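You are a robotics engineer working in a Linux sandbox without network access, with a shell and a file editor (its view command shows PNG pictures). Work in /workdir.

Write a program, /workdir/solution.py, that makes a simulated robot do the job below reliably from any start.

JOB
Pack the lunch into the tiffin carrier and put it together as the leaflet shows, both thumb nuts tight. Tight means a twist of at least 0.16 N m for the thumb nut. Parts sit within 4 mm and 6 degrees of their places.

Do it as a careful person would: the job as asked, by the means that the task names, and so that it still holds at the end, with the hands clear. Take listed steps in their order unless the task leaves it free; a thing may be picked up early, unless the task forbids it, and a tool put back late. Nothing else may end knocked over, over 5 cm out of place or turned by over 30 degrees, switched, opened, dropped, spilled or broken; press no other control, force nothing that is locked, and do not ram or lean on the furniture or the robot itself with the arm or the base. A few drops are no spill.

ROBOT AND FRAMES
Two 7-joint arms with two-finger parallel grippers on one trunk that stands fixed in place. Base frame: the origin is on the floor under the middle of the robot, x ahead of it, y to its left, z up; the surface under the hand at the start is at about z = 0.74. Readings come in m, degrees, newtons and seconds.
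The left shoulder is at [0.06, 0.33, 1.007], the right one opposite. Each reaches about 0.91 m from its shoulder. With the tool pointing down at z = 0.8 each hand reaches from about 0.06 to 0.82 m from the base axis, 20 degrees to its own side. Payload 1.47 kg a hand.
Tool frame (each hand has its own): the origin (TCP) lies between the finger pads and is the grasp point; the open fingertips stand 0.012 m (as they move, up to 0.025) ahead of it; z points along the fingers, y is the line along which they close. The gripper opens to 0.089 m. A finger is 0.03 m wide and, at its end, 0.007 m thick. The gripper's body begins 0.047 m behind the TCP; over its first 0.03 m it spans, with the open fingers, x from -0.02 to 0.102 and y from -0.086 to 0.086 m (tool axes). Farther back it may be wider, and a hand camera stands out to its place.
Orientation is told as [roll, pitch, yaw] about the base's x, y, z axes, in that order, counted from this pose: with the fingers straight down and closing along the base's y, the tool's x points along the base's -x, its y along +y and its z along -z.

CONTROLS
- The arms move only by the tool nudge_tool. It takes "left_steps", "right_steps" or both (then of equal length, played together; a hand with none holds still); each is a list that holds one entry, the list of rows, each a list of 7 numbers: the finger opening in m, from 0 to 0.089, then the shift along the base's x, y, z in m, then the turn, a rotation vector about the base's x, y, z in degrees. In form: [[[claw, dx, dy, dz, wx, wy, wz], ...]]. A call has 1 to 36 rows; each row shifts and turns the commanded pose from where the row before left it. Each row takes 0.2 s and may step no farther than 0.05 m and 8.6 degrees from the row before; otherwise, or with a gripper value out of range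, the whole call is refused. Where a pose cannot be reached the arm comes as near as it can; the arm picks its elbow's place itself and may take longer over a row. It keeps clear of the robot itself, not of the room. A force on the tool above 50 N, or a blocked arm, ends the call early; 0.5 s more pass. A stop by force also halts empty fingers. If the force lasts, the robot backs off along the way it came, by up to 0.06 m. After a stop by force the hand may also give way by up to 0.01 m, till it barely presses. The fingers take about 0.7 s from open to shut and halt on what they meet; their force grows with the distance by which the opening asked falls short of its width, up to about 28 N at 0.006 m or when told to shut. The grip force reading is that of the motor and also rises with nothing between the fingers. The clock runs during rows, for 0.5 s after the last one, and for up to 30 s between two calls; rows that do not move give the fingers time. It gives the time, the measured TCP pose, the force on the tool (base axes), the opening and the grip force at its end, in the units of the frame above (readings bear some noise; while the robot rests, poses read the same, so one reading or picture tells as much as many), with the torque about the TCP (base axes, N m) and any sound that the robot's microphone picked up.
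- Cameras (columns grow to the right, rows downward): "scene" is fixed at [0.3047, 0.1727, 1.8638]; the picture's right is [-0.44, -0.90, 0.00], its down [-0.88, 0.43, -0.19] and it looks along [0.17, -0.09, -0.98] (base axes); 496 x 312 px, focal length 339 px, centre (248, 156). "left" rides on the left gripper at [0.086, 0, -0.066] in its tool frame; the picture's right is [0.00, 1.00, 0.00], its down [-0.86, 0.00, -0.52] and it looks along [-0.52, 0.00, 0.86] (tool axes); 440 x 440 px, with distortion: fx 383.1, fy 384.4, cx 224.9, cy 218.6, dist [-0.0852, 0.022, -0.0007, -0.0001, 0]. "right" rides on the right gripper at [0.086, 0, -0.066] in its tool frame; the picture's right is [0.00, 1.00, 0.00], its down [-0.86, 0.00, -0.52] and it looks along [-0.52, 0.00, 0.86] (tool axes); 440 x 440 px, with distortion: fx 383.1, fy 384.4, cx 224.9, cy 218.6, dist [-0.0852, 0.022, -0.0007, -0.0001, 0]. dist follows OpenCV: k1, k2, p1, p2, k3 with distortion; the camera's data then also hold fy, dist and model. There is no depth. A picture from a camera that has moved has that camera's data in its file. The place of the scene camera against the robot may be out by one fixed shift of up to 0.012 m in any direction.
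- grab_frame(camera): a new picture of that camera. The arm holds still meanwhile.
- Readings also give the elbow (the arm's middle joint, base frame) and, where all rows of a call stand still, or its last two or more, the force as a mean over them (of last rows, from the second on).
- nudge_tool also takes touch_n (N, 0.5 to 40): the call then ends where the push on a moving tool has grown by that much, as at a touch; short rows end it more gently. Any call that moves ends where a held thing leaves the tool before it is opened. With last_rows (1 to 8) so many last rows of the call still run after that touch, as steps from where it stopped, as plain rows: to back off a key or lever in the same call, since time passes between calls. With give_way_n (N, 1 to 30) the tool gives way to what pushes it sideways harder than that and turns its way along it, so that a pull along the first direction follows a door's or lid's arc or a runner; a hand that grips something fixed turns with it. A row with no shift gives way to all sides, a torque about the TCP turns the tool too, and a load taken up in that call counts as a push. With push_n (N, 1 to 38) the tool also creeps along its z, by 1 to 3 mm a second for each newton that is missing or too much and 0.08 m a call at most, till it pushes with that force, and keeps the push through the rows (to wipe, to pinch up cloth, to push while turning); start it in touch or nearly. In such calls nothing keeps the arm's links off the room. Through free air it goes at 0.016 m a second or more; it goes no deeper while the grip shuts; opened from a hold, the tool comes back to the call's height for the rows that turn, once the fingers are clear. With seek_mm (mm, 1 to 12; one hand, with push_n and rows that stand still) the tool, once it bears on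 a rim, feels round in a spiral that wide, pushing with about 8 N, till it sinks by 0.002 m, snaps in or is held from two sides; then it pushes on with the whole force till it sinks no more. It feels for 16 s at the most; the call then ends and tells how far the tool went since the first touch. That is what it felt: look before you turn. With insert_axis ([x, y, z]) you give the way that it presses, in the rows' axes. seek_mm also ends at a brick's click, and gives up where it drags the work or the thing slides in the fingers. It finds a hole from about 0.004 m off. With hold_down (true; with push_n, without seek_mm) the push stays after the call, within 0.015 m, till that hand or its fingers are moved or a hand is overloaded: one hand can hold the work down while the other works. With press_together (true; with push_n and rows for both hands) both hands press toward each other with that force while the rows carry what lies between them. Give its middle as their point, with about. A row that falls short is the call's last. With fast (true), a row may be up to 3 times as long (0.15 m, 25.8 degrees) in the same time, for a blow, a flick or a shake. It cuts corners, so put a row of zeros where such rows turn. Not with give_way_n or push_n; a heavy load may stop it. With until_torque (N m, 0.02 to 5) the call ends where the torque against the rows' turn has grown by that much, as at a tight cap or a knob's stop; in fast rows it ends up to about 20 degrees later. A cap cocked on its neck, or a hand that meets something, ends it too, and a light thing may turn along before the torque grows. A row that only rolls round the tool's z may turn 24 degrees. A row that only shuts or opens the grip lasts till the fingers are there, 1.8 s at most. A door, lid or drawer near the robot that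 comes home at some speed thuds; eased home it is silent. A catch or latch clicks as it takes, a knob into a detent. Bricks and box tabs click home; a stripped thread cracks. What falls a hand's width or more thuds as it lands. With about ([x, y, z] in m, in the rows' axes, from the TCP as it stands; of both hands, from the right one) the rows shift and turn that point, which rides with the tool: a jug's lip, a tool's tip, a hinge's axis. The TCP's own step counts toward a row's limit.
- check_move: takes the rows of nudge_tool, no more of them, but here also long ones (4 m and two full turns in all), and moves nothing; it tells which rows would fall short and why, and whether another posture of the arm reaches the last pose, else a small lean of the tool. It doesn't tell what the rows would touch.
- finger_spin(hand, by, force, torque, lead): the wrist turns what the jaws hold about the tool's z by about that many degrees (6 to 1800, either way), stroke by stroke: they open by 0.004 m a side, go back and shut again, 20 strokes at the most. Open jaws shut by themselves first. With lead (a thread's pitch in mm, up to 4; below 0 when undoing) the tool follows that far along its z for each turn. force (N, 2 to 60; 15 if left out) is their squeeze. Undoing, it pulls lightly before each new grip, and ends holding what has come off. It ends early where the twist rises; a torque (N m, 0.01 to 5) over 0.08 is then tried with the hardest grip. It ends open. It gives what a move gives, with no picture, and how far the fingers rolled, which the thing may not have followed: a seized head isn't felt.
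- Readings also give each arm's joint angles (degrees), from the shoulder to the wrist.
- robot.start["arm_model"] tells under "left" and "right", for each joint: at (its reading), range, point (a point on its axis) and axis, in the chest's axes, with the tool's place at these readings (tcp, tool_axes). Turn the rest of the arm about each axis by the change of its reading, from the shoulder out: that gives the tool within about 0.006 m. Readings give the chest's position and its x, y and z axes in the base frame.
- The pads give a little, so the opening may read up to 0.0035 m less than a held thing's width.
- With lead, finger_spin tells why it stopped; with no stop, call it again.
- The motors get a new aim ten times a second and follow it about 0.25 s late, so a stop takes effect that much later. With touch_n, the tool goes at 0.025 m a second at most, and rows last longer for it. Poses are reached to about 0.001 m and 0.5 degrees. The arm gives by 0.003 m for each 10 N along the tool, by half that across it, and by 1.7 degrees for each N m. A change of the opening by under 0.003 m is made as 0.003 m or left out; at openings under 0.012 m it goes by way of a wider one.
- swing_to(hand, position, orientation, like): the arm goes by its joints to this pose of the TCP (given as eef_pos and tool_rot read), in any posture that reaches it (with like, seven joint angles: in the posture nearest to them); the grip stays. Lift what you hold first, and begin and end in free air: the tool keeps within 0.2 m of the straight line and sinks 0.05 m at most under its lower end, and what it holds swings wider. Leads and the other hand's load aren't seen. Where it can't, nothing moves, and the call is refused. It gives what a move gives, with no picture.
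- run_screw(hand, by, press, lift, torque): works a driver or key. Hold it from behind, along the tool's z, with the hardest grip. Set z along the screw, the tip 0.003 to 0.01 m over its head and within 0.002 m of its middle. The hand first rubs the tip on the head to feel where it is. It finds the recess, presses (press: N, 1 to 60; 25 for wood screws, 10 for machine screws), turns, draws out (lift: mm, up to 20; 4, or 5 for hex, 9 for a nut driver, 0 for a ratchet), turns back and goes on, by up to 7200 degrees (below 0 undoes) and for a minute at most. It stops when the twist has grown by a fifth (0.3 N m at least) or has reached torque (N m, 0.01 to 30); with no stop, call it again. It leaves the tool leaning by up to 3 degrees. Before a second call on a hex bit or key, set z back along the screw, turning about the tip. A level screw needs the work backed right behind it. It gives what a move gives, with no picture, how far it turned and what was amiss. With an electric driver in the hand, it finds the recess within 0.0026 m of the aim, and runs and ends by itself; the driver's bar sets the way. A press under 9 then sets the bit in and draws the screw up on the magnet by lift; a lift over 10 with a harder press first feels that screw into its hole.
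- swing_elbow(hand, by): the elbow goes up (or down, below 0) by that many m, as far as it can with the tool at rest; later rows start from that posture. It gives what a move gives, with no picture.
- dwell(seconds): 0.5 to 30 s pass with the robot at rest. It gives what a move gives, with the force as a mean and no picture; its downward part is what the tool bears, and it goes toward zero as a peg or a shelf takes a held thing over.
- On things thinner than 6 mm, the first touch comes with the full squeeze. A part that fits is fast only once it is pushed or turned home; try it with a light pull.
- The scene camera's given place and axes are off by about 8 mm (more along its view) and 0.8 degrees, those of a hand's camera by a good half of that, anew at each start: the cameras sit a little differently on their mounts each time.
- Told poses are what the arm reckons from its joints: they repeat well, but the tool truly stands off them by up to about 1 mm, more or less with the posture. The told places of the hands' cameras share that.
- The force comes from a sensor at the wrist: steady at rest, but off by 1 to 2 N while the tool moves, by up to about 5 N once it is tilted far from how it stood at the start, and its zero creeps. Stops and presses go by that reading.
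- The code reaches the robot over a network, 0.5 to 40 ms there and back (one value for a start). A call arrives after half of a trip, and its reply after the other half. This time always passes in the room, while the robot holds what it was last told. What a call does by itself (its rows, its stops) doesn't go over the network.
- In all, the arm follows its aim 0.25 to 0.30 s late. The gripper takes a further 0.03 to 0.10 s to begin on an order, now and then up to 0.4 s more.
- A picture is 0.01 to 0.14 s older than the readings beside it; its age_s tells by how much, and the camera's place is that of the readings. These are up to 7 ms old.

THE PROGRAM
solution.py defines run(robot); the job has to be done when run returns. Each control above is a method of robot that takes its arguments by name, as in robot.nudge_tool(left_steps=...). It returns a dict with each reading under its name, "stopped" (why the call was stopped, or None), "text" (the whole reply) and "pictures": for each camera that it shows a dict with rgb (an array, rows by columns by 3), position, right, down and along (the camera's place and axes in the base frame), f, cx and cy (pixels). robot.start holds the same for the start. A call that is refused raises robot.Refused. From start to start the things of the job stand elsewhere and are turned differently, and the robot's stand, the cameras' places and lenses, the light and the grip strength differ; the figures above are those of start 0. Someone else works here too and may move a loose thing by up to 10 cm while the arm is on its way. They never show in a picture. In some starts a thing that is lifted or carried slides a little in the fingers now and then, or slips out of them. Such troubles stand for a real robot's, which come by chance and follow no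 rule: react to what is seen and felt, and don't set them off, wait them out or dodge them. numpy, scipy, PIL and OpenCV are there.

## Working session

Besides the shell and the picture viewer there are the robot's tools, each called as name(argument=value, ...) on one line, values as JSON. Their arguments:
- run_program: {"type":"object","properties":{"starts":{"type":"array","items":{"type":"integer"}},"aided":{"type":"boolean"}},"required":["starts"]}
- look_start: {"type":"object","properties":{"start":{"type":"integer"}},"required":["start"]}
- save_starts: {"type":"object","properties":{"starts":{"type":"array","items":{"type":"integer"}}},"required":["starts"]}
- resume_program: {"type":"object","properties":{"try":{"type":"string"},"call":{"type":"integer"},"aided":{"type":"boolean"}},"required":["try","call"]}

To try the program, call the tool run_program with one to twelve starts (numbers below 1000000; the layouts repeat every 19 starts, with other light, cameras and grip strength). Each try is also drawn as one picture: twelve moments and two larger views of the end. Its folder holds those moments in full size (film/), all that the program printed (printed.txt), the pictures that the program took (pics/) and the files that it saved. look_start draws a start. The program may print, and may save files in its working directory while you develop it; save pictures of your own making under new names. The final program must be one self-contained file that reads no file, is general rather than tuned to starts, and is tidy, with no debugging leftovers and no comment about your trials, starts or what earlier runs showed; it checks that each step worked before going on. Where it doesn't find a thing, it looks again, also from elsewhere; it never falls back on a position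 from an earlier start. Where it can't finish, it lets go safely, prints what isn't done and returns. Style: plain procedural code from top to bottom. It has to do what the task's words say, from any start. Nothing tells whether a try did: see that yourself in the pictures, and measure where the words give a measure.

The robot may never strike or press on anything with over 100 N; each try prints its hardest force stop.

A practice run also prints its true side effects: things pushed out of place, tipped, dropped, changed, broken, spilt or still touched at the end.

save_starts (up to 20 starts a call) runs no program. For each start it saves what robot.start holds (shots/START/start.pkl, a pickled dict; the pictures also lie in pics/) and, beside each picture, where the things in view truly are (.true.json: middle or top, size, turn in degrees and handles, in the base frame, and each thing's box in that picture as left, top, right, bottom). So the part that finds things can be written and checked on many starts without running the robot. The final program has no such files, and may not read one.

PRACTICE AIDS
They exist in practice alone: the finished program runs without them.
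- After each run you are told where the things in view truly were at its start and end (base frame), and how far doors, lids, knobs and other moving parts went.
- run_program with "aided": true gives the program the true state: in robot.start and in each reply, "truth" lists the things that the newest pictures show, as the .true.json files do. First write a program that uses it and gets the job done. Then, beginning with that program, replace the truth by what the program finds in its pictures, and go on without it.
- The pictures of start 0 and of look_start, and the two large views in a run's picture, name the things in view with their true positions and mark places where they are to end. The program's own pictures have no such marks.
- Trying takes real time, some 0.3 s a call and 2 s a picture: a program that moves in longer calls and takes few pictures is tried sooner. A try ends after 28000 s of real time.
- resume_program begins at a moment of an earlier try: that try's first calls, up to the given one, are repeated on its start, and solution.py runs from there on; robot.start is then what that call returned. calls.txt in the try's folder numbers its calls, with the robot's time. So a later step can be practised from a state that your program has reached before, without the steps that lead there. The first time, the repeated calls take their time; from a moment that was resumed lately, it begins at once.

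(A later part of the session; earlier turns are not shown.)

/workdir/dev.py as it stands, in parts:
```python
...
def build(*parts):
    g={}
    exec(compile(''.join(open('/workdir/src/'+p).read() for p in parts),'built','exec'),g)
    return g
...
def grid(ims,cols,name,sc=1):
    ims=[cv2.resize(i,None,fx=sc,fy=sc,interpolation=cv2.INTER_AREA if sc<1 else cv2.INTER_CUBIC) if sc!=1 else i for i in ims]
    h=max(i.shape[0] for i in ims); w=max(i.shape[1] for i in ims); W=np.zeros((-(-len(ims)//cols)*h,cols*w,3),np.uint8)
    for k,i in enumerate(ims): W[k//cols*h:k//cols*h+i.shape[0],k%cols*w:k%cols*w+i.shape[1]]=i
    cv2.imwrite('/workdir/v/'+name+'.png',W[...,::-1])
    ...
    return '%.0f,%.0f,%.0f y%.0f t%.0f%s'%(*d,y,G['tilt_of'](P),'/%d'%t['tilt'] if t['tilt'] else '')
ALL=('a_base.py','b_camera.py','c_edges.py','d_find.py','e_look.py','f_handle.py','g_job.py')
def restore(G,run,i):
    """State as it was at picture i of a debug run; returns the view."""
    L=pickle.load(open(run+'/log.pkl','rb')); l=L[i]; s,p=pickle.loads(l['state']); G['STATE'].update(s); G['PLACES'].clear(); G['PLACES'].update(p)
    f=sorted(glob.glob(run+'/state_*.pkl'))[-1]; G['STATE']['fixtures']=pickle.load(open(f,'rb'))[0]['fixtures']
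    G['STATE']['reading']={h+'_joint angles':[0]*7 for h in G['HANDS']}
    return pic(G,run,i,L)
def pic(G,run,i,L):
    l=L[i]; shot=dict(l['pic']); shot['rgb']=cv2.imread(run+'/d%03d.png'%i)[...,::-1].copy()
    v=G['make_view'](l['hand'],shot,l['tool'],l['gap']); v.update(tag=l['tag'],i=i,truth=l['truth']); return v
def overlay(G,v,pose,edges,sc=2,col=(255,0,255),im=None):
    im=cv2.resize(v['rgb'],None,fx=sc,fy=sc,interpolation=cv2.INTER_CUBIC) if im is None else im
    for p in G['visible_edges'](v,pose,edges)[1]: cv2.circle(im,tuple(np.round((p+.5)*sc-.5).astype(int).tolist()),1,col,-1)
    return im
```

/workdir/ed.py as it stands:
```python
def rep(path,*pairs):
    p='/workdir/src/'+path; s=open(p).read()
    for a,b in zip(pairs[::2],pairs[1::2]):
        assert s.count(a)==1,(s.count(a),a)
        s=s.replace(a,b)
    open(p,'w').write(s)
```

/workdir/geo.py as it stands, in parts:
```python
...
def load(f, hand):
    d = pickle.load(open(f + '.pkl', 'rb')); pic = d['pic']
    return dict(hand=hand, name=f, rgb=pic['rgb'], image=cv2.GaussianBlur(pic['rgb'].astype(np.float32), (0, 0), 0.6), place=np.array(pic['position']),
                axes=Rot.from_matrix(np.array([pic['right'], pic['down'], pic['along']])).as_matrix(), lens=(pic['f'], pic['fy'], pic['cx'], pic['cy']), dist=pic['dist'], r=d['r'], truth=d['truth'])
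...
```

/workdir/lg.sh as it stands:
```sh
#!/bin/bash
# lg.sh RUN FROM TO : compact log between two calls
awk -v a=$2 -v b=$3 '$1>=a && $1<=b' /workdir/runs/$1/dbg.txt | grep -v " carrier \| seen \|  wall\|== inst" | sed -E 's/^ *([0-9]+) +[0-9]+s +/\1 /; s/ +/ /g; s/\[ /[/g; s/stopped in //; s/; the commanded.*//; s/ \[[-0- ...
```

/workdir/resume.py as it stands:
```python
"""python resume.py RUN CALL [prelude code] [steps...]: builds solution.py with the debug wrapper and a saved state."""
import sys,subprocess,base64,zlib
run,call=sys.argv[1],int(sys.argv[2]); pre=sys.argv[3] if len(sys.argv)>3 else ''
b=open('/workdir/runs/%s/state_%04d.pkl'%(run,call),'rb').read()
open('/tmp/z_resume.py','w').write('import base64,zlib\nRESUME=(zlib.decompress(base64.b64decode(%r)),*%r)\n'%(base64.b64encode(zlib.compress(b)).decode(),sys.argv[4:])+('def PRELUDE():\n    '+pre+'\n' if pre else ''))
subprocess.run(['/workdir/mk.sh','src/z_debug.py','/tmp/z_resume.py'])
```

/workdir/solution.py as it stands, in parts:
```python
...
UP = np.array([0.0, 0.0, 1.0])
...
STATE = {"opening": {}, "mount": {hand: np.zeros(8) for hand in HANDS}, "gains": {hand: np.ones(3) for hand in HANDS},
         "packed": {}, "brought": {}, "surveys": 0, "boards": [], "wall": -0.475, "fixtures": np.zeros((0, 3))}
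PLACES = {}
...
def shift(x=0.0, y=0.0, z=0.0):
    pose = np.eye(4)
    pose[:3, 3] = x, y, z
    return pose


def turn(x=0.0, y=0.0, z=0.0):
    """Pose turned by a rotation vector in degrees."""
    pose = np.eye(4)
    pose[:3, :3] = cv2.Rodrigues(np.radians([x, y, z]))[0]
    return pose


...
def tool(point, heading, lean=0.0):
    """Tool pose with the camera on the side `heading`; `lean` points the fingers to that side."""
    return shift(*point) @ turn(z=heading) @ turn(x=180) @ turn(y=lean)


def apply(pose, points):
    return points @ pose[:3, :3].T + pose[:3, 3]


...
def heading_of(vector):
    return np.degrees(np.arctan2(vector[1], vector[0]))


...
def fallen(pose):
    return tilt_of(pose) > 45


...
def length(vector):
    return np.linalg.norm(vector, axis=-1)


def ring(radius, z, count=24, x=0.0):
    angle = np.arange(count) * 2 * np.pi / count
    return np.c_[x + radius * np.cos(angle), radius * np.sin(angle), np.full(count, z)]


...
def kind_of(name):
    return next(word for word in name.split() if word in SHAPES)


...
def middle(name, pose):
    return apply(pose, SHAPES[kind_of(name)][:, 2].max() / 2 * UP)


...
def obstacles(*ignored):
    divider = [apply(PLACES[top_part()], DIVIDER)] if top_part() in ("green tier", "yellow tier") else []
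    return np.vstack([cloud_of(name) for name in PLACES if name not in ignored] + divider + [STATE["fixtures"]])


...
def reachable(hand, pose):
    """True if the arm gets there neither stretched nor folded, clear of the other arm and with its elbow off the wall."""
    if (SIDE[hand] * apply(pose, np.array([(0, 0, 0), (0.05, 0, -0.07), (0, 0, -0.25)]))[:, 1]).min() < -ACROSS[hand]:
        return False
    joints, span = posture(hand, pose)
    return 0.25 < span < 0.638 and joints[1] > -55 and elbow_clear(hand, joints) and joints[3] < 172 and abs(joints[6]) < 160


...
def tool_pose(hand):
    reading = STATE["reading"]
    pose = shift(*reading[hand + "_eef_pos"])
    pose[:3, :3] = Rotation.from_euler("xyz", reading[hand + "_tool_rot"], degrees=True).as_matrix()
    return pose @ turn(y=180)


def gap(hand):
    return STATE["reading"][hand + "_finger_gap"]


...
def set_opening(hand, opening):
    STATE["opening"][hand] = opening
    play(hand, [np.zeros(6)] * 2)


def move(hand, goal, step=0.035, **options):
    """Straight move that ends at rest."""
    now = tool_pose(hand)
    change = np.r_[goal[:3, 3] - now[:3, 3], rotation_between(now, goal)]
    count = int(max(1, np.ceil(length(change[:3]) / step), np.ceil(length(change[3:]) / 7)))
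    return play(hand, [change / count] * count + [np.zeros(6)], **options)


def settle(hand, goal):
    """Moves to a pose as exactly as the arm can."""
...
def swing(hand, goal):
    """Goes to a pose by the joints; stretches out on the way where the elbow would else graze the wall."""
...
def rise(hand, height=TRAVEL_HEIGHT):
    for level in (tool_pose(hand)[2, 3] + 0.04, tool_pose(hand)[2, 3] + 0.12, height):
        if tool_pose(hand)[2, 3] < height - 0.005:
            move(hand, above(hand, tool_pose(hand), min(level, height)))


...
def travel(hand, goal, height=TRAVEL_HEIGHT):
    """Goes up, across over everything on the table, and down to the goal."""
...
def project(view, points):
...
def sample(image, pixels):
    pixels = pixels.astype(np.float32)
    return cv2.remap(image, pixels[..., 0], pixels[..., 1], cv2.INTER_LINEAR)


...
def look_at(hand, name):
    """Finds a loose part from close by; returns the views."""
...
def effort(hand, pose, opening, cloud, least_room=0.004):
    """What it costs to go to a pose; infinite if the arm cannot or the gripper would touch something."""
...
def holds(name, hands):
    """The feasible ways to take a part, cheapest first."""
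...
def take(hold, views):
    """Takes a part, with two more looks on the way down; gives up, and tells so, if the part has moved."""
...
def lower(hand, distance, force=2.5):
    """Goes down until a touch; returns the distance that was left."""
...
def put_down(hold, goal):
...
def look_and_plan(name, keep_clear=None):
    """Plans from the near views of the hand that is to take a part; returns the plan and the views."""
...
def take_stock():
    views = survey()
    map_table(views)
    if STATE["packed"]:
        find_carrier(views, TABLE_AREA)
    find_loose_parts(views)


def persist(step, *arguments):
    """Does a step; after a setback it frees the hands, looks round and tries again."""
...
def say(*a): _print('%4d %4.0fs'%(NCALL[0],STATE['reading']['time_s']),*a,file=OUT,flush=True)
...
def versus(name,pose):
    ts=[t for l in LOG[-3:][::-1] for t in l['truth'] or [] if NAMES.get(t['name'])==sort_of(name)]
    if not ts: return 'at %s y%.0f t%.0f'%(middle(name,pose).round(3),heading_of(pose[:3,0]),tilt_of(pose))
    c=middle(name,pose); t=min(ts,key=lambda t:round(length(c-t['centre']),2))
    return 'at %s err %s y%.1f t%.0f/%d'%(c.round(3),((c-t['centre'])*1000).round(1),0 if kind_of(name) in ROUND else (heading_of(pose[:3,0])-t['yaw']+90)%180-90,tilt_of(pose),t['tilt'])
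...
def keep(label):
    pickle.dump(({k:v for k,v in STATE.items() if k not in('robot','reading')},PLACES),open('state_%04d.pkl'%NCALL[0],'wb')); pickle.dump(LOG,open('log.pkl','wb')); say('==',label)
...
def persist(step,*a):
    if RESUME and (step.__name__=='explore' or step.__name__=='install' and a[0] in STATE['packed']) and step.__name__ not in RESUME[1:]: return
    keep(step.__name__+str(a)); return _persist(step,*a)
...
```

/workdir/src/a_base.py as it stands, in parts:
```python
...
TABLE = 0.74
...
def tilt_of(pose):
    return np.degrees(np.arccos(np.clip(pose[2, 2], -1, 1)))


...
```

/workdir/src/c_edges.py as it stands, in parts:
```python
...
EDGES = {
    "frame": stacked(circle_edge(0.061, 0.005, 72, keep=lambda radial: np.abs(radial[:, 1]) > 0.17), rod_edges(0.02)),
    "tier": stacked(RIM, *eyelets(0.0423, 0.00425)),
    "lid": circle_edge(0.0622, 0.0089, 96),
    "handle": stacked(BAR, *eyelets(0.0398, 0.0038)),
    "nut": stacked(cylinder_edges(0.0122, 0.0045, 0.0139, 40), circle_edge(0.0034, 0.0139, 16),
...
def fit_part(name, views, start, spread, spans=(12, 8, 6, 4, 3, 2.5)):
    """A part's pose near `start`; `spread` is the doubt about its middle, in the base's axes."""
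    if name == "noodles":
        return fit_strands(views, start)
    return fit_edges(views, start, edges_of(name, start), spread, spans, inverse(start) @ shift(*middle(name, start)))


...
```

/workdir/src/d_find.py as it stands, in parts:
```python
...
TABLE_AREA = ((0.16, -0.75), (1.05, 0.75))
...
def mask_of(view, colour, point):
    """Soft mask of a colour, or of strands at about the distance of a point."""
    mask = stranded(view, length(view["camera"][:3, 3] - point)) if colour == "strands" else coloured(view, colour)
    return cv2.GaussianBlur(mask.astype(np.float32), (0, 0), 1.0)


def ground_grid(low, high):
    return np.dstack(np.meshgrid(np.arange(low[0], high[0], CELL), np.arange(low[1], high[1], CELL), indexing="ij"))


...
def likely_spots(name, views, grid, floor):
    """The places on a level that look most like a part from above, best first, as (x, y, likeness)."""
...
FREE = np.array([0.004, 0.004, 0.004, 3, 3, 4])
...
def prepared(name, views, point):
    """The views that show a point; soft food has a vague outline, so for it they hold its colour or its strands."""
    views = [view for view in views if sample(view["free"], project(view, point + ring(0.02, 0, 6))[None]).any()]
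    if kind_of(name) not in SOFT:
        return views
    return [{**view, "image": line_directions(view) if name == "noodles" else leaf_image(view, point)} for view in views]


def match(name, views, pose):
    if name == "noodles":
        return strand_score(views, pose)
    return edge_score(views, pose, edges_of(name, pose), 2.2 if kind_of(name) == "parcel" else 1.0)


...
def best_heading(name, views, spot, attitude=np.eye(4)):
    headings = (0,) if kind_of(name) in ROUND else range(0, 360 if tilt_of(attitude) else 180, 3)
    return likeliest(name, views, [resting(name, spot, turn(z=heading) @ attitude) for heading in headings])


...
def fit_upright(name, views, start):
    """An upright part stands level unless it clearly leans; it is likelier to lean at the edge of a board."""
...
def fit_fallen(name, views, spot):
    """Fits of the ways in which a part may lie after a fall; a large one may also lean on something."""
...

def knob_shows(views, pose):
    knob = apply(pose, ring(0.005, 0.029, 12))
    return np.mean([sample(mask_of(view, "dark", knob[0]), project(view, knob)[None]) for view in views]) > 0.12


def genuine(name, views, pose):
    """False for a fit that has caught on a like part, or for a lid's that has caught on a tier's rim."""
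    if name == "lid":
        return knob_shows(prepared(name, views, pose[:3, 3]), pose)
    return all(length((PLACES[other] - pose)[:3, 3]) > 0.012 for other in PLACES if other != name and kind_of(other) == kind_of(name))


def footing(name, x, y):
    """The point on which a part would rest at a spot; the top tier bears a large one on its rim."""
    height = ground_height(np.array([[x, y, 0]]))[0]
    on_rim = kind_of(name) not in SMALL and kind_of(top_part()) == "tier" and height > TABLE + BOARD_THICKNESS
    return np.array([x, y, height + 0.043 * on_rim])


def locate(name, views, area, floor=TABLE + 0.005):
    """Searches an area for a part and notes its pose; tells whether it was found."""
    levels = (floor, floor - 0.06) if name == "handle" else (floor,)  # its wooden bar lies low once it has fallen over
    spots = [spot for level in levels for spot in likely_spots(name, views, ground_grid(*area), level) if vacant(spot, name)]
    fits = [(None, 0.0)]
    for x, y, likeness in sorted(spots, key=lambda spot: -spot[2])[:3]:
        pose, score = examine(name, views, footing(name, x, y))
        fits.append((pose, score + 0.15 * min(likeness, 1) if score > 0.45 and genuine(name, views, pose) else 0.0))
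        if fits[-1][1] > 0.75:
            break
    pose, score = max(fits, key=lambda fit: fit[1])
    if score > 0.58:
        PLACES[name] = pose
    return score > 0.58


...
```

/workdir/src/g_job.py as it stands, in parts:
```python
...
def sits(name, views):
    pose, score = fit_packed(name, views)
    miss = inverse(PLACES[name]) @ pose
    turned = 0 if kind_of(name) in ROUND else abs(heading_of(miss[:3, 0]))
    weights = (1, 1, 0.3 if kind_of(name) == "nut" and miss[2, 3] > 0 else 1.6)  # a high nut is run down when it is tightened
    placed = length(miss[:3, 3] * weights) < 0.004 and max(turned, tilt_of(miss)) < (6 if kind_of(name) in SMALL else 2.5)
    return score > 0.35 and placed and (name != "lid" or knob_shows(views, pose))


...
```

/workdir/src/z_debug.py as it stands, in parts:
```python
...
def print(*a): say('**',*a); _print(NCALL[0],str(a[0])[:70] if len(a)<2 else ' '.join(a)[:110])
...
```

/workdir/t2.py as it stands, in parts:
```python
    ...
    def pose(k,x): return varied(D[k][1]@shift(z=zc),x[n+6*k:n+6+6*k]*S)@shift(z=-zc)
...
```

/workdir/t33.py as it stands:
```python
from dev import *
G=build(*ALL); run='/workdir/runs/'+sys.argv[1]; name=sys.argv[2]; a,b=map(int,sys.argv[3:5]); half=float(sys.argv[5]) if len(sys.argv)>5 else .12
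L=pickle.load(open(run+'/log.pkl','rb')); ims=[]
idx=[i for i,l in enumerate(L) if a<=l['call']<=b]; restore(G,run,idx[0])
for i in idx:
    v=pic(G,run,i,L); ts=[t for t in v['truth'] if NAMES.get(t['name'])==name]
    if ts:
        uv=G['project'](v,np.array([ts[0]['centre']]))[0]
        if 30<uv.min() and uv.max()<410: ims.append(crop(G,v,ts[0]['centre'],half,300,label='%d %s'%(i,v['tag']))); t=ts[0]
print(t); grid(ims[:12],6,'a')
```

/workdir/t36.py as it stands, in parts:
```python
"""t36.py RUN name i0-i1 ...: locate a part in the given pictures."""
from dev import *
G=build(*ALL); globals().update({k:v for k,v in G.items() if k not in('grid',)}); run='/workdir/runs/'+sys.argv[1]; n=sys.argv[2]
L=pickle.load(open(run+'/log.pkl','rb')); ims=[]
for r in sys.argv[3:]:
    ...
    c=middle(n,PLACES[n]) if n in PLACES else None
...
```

resume_program(try="033_start44", call=631, aided=true)

```text
start 44: the program ran to its end; ended at 1105 s after 245 calls; force stops 0; side effects: none; picture: runs/039_start44/film.png
truly, at the start (base frame, m): tiffin frame middle [0.673, 0.101, 0.838], turned -78.0 degrees; green tier middle [0.558, 0.462, 0.776], turned 179.0 degrees; yellow tier middle [0.554, 0.308, 0.776], turned 179.0 degrees; pink tier middle [0.761, 0.47, 0.776], turned 154.0 degrees; sticky rice parcel middle [0.543, -0.412, 0.754], turned -5.0 degrees; dressing pot middle [0.694, -0.131, 0.765], turned 109.0 degrees; sticky rice parcel middle [0.466, 0.094, 0.754], turned 152.0 degrees; peanut pot middle [0.63, -0.385, 0.755], turned -99.0 degrees; noodle salad helping middle [0.62, -0.115, 0.765], turned 90.0 degrees; tiffin lid middle [0.66, -0.28, 0.764], turned 90.0 degrees; carrying handle middle [0.765, -0.18, 0.788], turned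 90.0 degrees; thumb nut middle [0.458, -0.148, 0.747], turned -156.0 degrees; thumb nut middle [0.477, -0.349, 0.752], turned 88.0 degrees; lunch board middle [0.64, -0.21, 0.745], turned -90.0 degrees
truly, at the end (base frame, m): tiffin frame middle [0.546, 0.034, 0.838], turned -77.0 degrees; green tier middle [0.545, 0.033, 0.771], turned 102.0 degrees; yellow tier middle [0.545, 0.035, 0.819], turned 102.0 degrees; pink tier middle [0.546, 0.035, 0.867], turned -78.0 degrees; noodle salad helping middle [0.62, -0.115, 0.765], turned 90.0 degrees; tiffin lid middle [0.66, -0.28, 0.764], turned 90.0 degrees; carrying handle middle [0.765, -0.18, 0.788], turned 90.0 degrees; thumb nut middle [0.458, -0.148, 0.747], turned -156.0 degrees; thumb nut middle [0.477, -0.349, 0.752], turned 88.0 degrees; lunch board middle [0.64, -0.21, 0.745], turned -90.0 degrees; tier board middle [0.636, 0.383, 0.745], turned -91.0 degrees
```

```bash
cd /workdir; ./lg.sh 039_start44 40 690
```

```text
44 at [0.548 0.033 0.87 ] err [0.2 0. 0.6] y0.4 t7/6
51 look left pink tier at [0.548 0.033 0.87 ] err [-0.1 0.1 0.7] y0.5 t7/6
59 near pink tier True 16 m0.63 d1.0
72 take left pink tier fit True c0.02 at [0.548 0.033 0.87 ] err [-0.1 0.1 0.8] y0.5 t6/6 gap 0.0053 27.2
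76 held 17 moved [-0.1 0.7 -0.1] [0. 0.2 0.2] m0.77 [-0.3 0.5 0.2] y0.1 t0/0
80 lower 29.0 left 3.7 z 0.81
87 put pink tier [0.62 0.3 0.75]
93 look left pink tier at [0.621 0.3 0.776] err [-0.2 -0.1 0. ] y0.1 t0/0
107 0 0.0181 27.9 20
110 0.02 0.0181 27.5 21
113 0.04 0.0181 27.7 22
116 0.07 0.0181 27.9 23
119 0.1 0.0181 28.4 24
122 0.135 0.0181 27.7 25
125 lower 40.0 left 0.4 z 0.9011
138 OVERTURNED
178 == over
178 at [0.613 0.462 0.776] err [-0.2 0.5 0. ] y0.3 t0/0
194 look left pink tier at [0.613 0.461 0.776] err [-0.2 0.4 0. ] y0.4 t0/0
202 near pink tier True 45 m0.78 d1.6
216 take left pink tier fit True c0.05 at [0.613 0.461 0.776] err [-0.1 0.4 0. ] y0.4 t0/0 gap 0.0057 27.3
219 held 46 moved [0.2 -0.1 0.4] [-0.2 0.4 0.1] m0.81 [-0.1 -0.4 0.1] y-0.2 t1/0
227 lower 10.5 left -0.6 z 0.9535
230 lower 56.7 left 3.0 z 0.9
245 confirm pink tier m0.75 fit [-0.7 0.7 0.1] 0 t0 seat [0. -1. 0.] y0.2 t0/0
245 == end 437 s real, 42 s cpu
```

```bash
cd /workdir; cat > /tmp/pre.py <<'E'
def overturn(n,far):
    h='left'; look_at(h,n)
    o=[(effort(h,g,.034,obstacles(n)),k,g,P) for k,(P,g) in enumerate((P,tool(apply(P,np.array([.082,0,.056])),heading_of(P[:3,0])+b)) for P in (PLACES[n],PLACES[n]@turn(z=180)) for b in (0,180))]
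    _,_,g,P=min(o); u=P[:3,0]
    travel(h,shift(z=.05)@g); set_opening(h,.034); settle(h,g); set_opening(h,.02); set_opening(h,0)
    move(h,shift(z=.15)@g,step=.008); move(h,shift(z=.15)@shift(*(.01*u))@g,step=.008); assert gap(h)>.01
    lower(h,.05); g=tool_pose(h); R=g[2,3]-.75-.017
    for a in np.radians(np.arange(85,far,5)): move(h,shift(*(R*(np.cos(a)-.17)*u+R*(np.sin(a)-.995)*UP))@g,step=.005)
    set_opening(h,.04); rise(h); set_opening(h,.089); say('OVERTURNED')
def topple():
    n='handle'; hold,_,rest,views=look_and_plan(n,PLACES['frame'][:3,3]); take(hold,views); h=hold['hand']; STATE['hold']=None
    move(h,shift(z=.03)@hold['part']@hold['grip']); move(h,shift(z=.008)@hold['part']@turn(x=20)@hold['grip']); set_opening(h,.089); rise(h)
def upright(n):
    for _ in range(5):
        hold,seat,rest,views=look_and_plan(n)
        if not fallen(PLACES[n]): return
        if take(hold,views): put_down(hold,rest)
def PRELUDE():
    overturn('green tier',136); take_stock(); keep('over'); say(versus('green tier',PLACES['green tier'])); persist(upright,'green tier')
    topple(); take_stock(); persist(upright,'handle')
def _run(robot): pass
E
python resume.py 032_start51 123; cat /tmp/pre.py >> solution.py
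```

```text
1992 solution.py
```

resume_program(try="032_start51", call=123, aided=true)

```text
start 51: the program ran to its end; ended at 314 s after 113 calls; force stops 0; side effects: none; picture: runs/040_start51/film.png
truly, at the start (base frame, m): tiffin frame middle [0.639, 0.05, 0.838], turned -176.0 degrees; green tier middle [0.541, 0.409, 0.776], turned 4.0 degrees; yellow tier middle [0.567, 0.231, 0.776], turned -180.0 degrees; pink tier middle [0.761, 0.254, 0.776], turned 72.0 degrees; sticky rice parcel middle [0.466, -0.137, 0.76], turned -57.0 degrees; dressing pot middle [0.665, -0.071, 0.755], turned 48.0 degrees; sticky rice parcel middle [0.703, -0.174, 0.764], turned -70.0 degrees; peanut pot middle [0.524, -0.397, 0.765], turned 0.0 degrees; noodle salad helping middle [0.62, -0.165, 0.765], turned 90.0 degrees; tiffin lid middle [0.66, -0.33, 0.764], turned 90.0 degrees; carrying handle middle [0.765, -0.23, 0.788], turned 90.0 degrees; thumb nut middle [0.603, -0.442, 0.747], turned 121.0 degrees; thumb nut middle [0.759, 0.12, 0.747], turned -180.0 degrees; tier board middle [0.647, 0.308, 0.745], turned -90.0 degrees; lunch board middle [0.64, -0.26, 0.745], turned -90.0 degrees
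truly, at the end (base frame, m): tiffin frame middle [0.639, 0.05, 0.838], turned -176.0 degrees; yellow tier middle [0.567, 0.231, 0.776], turned -180.0 degrees; pink tier middle [0.761, 0.254, 0.776], turned 72.0 degrees; sticky rice parcel middle [0.466, -0.137, 0.76], turned -57.0 degrees; dressing pot middle [0.665, -0.071, 0.755], turned 48.0 degrees; sticky rice parcel middle [0.703, -0.174, 0.764], turned -70.0 degrees; peanut pot middle [0.524, -0.397, 0.765], turned 0.0 degrees; noodle salad helping middle [0.62, -0.165, 0.765], turned 90.0 degrees; tiffin lid middle [0.66, -0.33, 0.764], turned 90.0 degrees; carrying handle middle [0.765, -0.23, 0.788], turned 90.0 degrees; thumb nut middle [0.603, -0.442, 0.747], turned 121.0 degrees; lunch board middle [0.64, -0.26, 0.745], turned -90.0 degrees; tiffin leaflet middle [0.999, -0.017, 0.873], turned -81.0 degrees
nd_plan
    raise Setback(f"there is no way to take the {name}")
<run_path>.Setback: there is no way to take the handle
```

```bash
cd /workdir; ./lg.sh 040_start51 0 690
```

```text
10 look left green tier at [0.54 0.41 0.776] err [-0.5 1.2 0. ] y-0.0 t0/0
27 lower 50.0 left 0.7 z 0.9066
43 OVERTURNED
83 survey green tier [27. -178. 0.] 0 0
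83 survey yellow tier [-130. 179. -8.] 14 0
83 survey parcel 1 [-1. -0. -2.] 3 11
83 == over
83 at [0.568 0.231 0.776] err [130.8 -178. 9. ] y3.2 t0/14
83 == upright('green tier',)
99 look left green tier at [0.568 0.231 0.776] err [130.6 -177.9 9. ] y3.3 t0/14
106 look right handle at [0.765 -0.23 0.788] err [0.3 0.2 0. ] y0.1 t0/0
113 look left handle at [0.766 -0.229 0.79 ] err [0.5 1. 1.7] y0.1 t0/0
113 Traceback (most recent call last):
113 == end 198 s real, 38 s cpu
```

```bash
cd /workdir && python t33.py 040_start51 "green tier" 44 83 .14; python - <<'E'
from dev import *
G=build(*ALL); globals().update({k:v for k,v in G.items() if k not in('grid',)}); run='/workdir/runs/040_start51'
L=pickle.load(open(run+'/log.pkl','rb')); restore(G,run,2)
V=[pic(G,run,i,L) for i in range(2,15)]
for n in ('green tier','yellow tier','pink tier'): print(n,likely_spots(n,V,ground_grid(*TABLE_AREA),TABLE+.005)[:4].round(2).tolist())
E
```

```text
{'name': 'green tier', 'centre': [0.437, 0.409, 0.767], 'size': [0.172, 0.126, 0.052], 'yaw': -3.0, 'tilt': 14, 'foot_top_z': [0.721, 0.813]}
green tier [[0.44, 0.41, 1.35], [0.57, 0.23, 0.85], [0.76, 0.26, 0.78], [0.36, 0.35, 0.32]]
yellow tier [[0.57, 0.23, 1.05], [0.76, 0.26, 0.71], [0.43, 0.41, 0.33], [0.65, -0.32, 0.31]]
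pink tier [[0.76, 0.26, 1.23], [0.57, 0.23, 0.74], [0.43, 0.41, 0.33], [0.65, -0.32, 0.31]]
```

View /workdir/v/a.png

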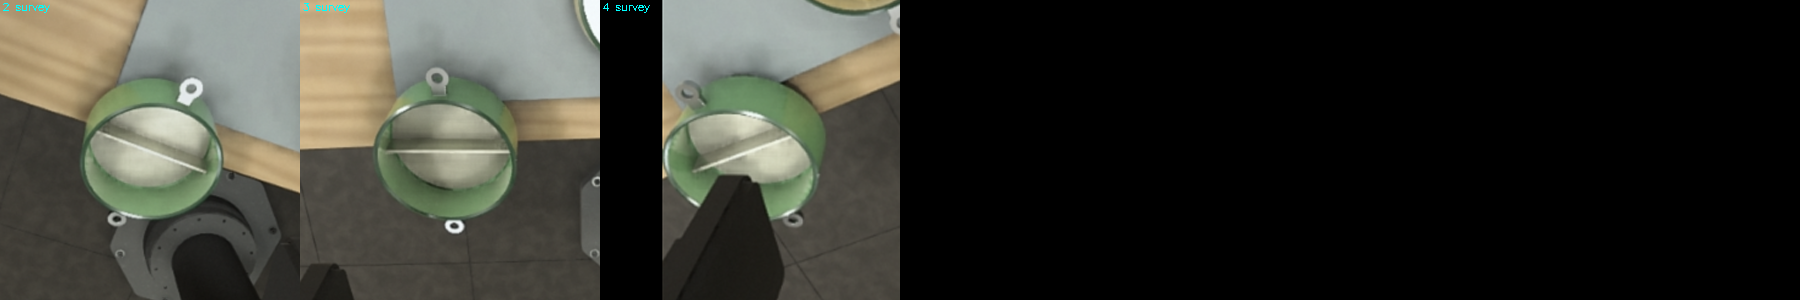

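```bash
cd /workdir && python - <<'E'
from ed import rep
rep('d_find.py','''def knob_shows(views, pose):
    knob = apply(pose, ring(0.005, 0.029, 12))
    return np.mean([sample(mask_of(view, "dark", knob[0]), project(view, knob)[None]) for view in views]) > 0.12


def genuine(name, views, pose):
    """False for a fit that has caught on a like part, or for a lid's that has caught on a tier's rim."""
    if name == "lid":
        return knob_shows(prepared(name, views, pose[:3, 3]), pose)
    return all(length((PLACES[other] - pose)[:3, 3]) > 0.012 for other in PLACES if other != name and kind_of(other) == kind_of(name))
''','''def share_of(colour, views, points):
    return np.mean([sample(mask_of(view, colour, points[0]), project(view, points)[None]) for view in views])


def genuine(name, views, pose):
    """False where the fit of a tier or the lid has caught on another round part."""
    views = prepared(name, views, middle(name, pose))
    if name == "lid" and views:
        return share_of("dark", views, apply(pose, ring(0.005, 0.029, 12))) > 0.12
    if kind_of(name) == "tier" and views:
        return max(("green", "yellow", "pink"), key=lambda colour: share_of(colour, views, apply(pose, ring(0.061, 0.025, 90)))) in name
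    return bool(views)
''')
rep('g_job.py','and (name != "lid" or knob_shows(views, pose))','and genuine(name, views, pose)')
s=open('/tmp/pre.py').read()
a=s.index("    move(h,shift(z=.15)@g"); b=s.index("    set_opening(h,.04); rise")
s=s[:a]+'''    move(h,shift(z=.17)@g,step=.008); assert gap(h)>.01
    e=tool((.60,.43,.93),0,60) if g[:3,0]@u<0 else tool((.60,.43,.93),180,-60); say(reachable(h,e))
    move(h,shift(z=.25)@g); swing(h,shift(z=.1)@e); move(h,e); lower(h,.07)
'''+s[b:]
s=s.replace("for b in (0,180)","for b in (180,)").replace("hold,_,rest,views=look_and_plan(n,PLACES['frame'][:3,3]); take","views=look_at('right',n); hold=holds(n,['right'])[0]; take")
open('/tmp/pre.py','w').write(s)
E
cat > t39.py <<'E'
from dev import *
G=build(*ALL); globals().update({k:v for k,v in G.items() if k not in('grid',)}); R={}
for run in sorted(glob.glob('runs/032_*')+glob.glob('runs/029_*')+glob.glob('runs/023_*')):
    L=pickle.load(open(run+'/log.pkl','rb')); restore(G,run,32); V=[pic(G,run,i,L) for i in range(13)]
    jobs=[(n,V,PLACES[n],'s') for n in PLACES if 'tier' in n]
    for n in ('green tier','yellow tier','pink tier'):
        i=next((i for i,l in enumerate(L) if l['tag']=='carrier' and n in pickle.loads(l['state'])[0]['packed']),None)
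        if i and i+3<len(L): s,p=pickle.loads(L[i+3]['state']); jobs.append((n,[pic(G,run,j,L) for j in range(i,i+3)],p[n],'c'))
    for n,V,P,k in jobs:
        W=prepared(n,V,middle(n,P))
        if not W: continue
        sh={c:share_of(c,W,apply(P,ring(.061,.025,90))) for c in('green','yellow','pink')}; o=sh.pop(n.split()[0]); R.setdefault((n,k),[]).append((o,max(sh.values()),o-max(sh.values())))
for k,r in R.items(): print(k,len(r),np.min(r,0).round(2),np.max(r,0).round(2))
E
python t39.py; python t36.py 040_start51 "green tier" 2-14; python resume.py 032_start51 123; cat /tmp/pre.py >> solution.py
```

```text
('green tier', 's') 20 [0.38 0.   0.38] [0.72 0.   0.72]
('pink tier', 's') 20 [0.25 0.   0.17] [0.57 0.1  0.56]
('yellow tier', 's') 20 [0.18 0.02 0.09] [0.54 0.1  0.52]
('green tier', 'c') 20 [0.49 0.   0.42] [0.79 0.07 0.79]
('yellow tier', 'c') 18 [0.39 0.05 0.33] [0.58 0.09 0.53]
('pink tier', 'c') 16 [ 0.    0.04 -0.42] [0.81 0.42 0.77]
2-14 survey False [0.5405 0.4102 0.776 ] y4 t0 m0.05 ([0.437, 0.409, 0.767], -3.0, 14) 17.4s
1994 solution.py
```

resume_program(try="032_start51", call=123, aided=true)

```text
start 51: the program ran to its end; ended at 180 s after 26 calls; force stops 0; side effects: tier green is still touched; picture: runs/041_start51/film.png
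truly, at the start (base frame, m): tiffin frame middle [0.639, 0.05, 0.838], turned -176.0 degrees; green tier middle [0.541, 0.409, 0.776], turned 4.0 degrees; yellow tier middle [0.567, 0.231, 0.776], turned -180.0 degrees; pink tier middle [0.761, 0.254, 0.776], turned 72.0 degrees; sticky rice parcel middle [0.466, -0.137, 0.76], turned -57.0 degrees; dressing pot middle [0.665, -0.071, 0.755], turned 48.0 degrees; sticky rice parcel middle [0.703, -0.174, 0.764], turned -70.0 degrees; peanut pot middle [0.524, -0.397, 0.765], turned 0.0 degrees; noodle salad helping middle [0.62, -0.165, 0.765], turned 90.0 degrees; tiffin lid middle [0.66, -0.33, 0.764], turned 90.0 degrees; carrying handle middle [0.765, -0.23, 0.788], turned 90.0 degrees; thumb nut middle [0.603, -0.442, 0.747], turned 121.0 degrees; thumb nut middle [0.759, 0.12, 0.747], turned -180.0 degrees; tier board middle [0.647, 0.308, 0.745], turned -90.0 degrees; lunch board middle [0.64, -0.26, 0.745], turned -90.0 degrees
truly, at the end (base frame, m): tiffin frame middle [0.639, 0.05, 0.838], turned -176.0 degrees; green tier middle [0.508, 0.406, 0.974], turned 3.0 degrees; yellow tier middle [0.567, 0.231, 0.776], turned -180.0 degrees; pink tier middle [0.761, 0.254, 0.776], turned 72.0 degrees; sticky rice parcel middle [0.466, -0.137, 0.76], turned -57.0 degrees; dressing pot middle [0.665, -0.071, 0.755], turned 48.0 degrees; sticky rice parcel middle [0.703, -0.174, 0.764], turned -70.0 degrees; peanut pot middle [0.524, -0.397, 0.765], turned 0.0 degrees; noodle salad helping middle [0.62, -0.165, 0.765], turned 90.0 degrees; tiffin lid middle [0.66, -0.33, 0.764], turned 90.0 degrees; carrying handle middle [0.765, -0.23, 0.788], turned 90.0 degrees; thumb nut middle [0.603, -0.442, 0.747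], turned 121.0 degrees; thumb nut middle [0.759, 0.12, 0.747], turned -180.0 degrees; tier board middle [0.647, 0.308, 0.745], turned -90.0 degrees
etback(f"{name} was refused: {refusal}")
<run_path>.Setback: swing_to was refused: it found no way there; nothing moved
```

```bash
cd /workdir; ./lg.sh 041_start51 0 690
```

```text
10 look left green tier at [0.541 0.41 0.776] err [-0.4 1.1 0. ] y-0.0 t0/0
24 True
25 refused swing_to {'hand': 'left', 'position': [0.6, 0.43, 1.03], 'orientation': [1.2722218725854067e-14, 59.999999999999986, 180.0], 'lik
25 Traceback (most recent call last):
25 == end 34 s real, 1 s cpu
```

```bash
cd /workdir && sed -i 's/for b in (180,)/for b in (180,) if P[0,0]<0/' /tmp/pre.py; cat > t40.py <<'E'
from dev import *
G=build(*ALL); globals().update({k:v for k,v in G.items() if k not in('grid',)}); run='/workdir/runs/040_start51'; n='green tier'
L=pickle.load(open(run+'/log.pkl','rb')); restore(G,run,2)
V=prepared(n,[pic(G,run,i,L) for i in range(2,15)],np.array([.44,.41,.76])); print([v['i'] for v in V])
sp=footing(n,.44,.41)
P=[fit_upright(n,V,best_heading(n,V,sp))]+fit_fallen(n,V,sp)
T=shift(.437,.409,.767)@turn(z=-3)@turn(y=-14)@shift(z=-.026); P.append(fit_part(n,V,T,FREE))
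for p in P: print(middle(n,p).round(3),round(heading_of(p[:3,0])),round(tilt_of(p)),round(match(n,V,p),2),[round(float(match(n,[v],p)),2) for v in V],genuine(n,V,p))
grid([overlay(G,v,P[-1],EDGES['tier'],1) for v in V],5,'a',.7)
E
python t40.py
```

```text
[2, 3, 4, 6, 7]
[0.437 0.41  0.768] -3 14 0.68 [0.7, 0.7, 0.58, 0.76, 0.78] True
[0.435 0.41  0.77 ] 0 164 0.47 [0.51, 0.4, 0.43, 0.6, 0.55] True
[0.435 0.41  0.77 ] 1 163 0.49 [0.52, 0.4, 0.47, 0.62, 0.56] True
[0.436 0.41  0.77 ] 86 163 0.45 [0.51, 0.38, 0.42, 0.59, 0.43] True
[0.437 0.41  0.768] -3 14 0.68 [0.7, 0.7, 0.58, 0.74, 0.78] True
```

```bash
cd /workdir && ls && wc -l src/*.py && cat mk.sh
```

```text
__pycache__
dev.py
e1.py
e2.py
e3.py
e4.py
e5.py
e6.py
ed.py
food.py
g1.py
g2.py
geo.py
kin.py
lay.py
lg.sh
lib0.py
mk.sh
mont.py
mount7.pkl
mounts.pkl
o0
o1
pics
resume.py
runs
shots
solution.py
src
src_023
src_032
start0
t1.py
t10.py
t11.py
t12.py
t13.py
t14.py
t2.py
t20.py
t21.py
t22.py
t23.py
t24.py
t25.py
t26.py
t27.py
t28.py
t29.py
t3.py
t30.py
t31.py
t32.py
t32b.py
t33.py
t34.py
t35.py
t36.py
t37.py
t38.py
t39.py
t4.py
t40.py
t5.py
t6.py
t7.py
t8.py
t9.py
t_c.py
t_cal.py
t_col.py
t_cramp.py
t_cramp2.py
t_d.py
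t_e.py
t_g.py
t_m.py
t_p2.py
t_plan.py
t_reg.py
t_shape.py
t_sur.py
t_sv.py
test_assembly.py
v
vis0.py
   383 src/a_base.py
    59 src/b_camera.py
   268 src/c_edges.py
   285 src/d_find.py
   137 src/e_look.py
   334 src/f_handle.py
   423 src/g_job.py
    61 src/z_collect.py
   103 src/z_debug.py
    15 src/z_drops.py
    13 src/z_exp.py
  2081 total
#!/bin/bash
cd /workdir; cat src/a_base.py src/b_camera.py src/c_edges.py src/d_find.py src/e_look.py src/f_handle.py src/g_job.py "$@" > solution.py; python -m py_compile solution.py && wc -l solution.py
031 (resume 8) ok, stroke 0.22-0.27. swing() now uses a halfway pose near the wall. Next: aided debug run on 44,50-56.
032 (aided 44,50-56): 44 failed (pink tier slipped, then carrier not found), 52 failed (handle fallen), 56 many 'carrier not where it was', 50 arm blocked at call 3.
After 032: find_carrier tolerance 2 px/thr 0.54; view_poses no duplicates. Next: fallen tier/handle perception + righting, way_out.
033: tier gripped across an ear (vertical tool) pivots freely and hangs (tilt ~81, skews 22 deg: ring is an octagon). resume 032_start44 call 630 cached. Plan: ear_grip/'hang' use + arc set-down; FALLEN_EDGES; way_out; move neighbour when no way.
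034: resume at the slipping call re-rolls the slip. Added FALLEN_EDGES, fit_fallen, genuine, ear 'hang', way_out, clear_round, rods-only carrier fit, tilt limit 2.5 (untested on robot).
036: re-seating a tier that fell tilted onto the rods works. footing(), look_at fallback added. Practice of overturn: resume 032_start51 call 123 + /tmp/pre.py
```

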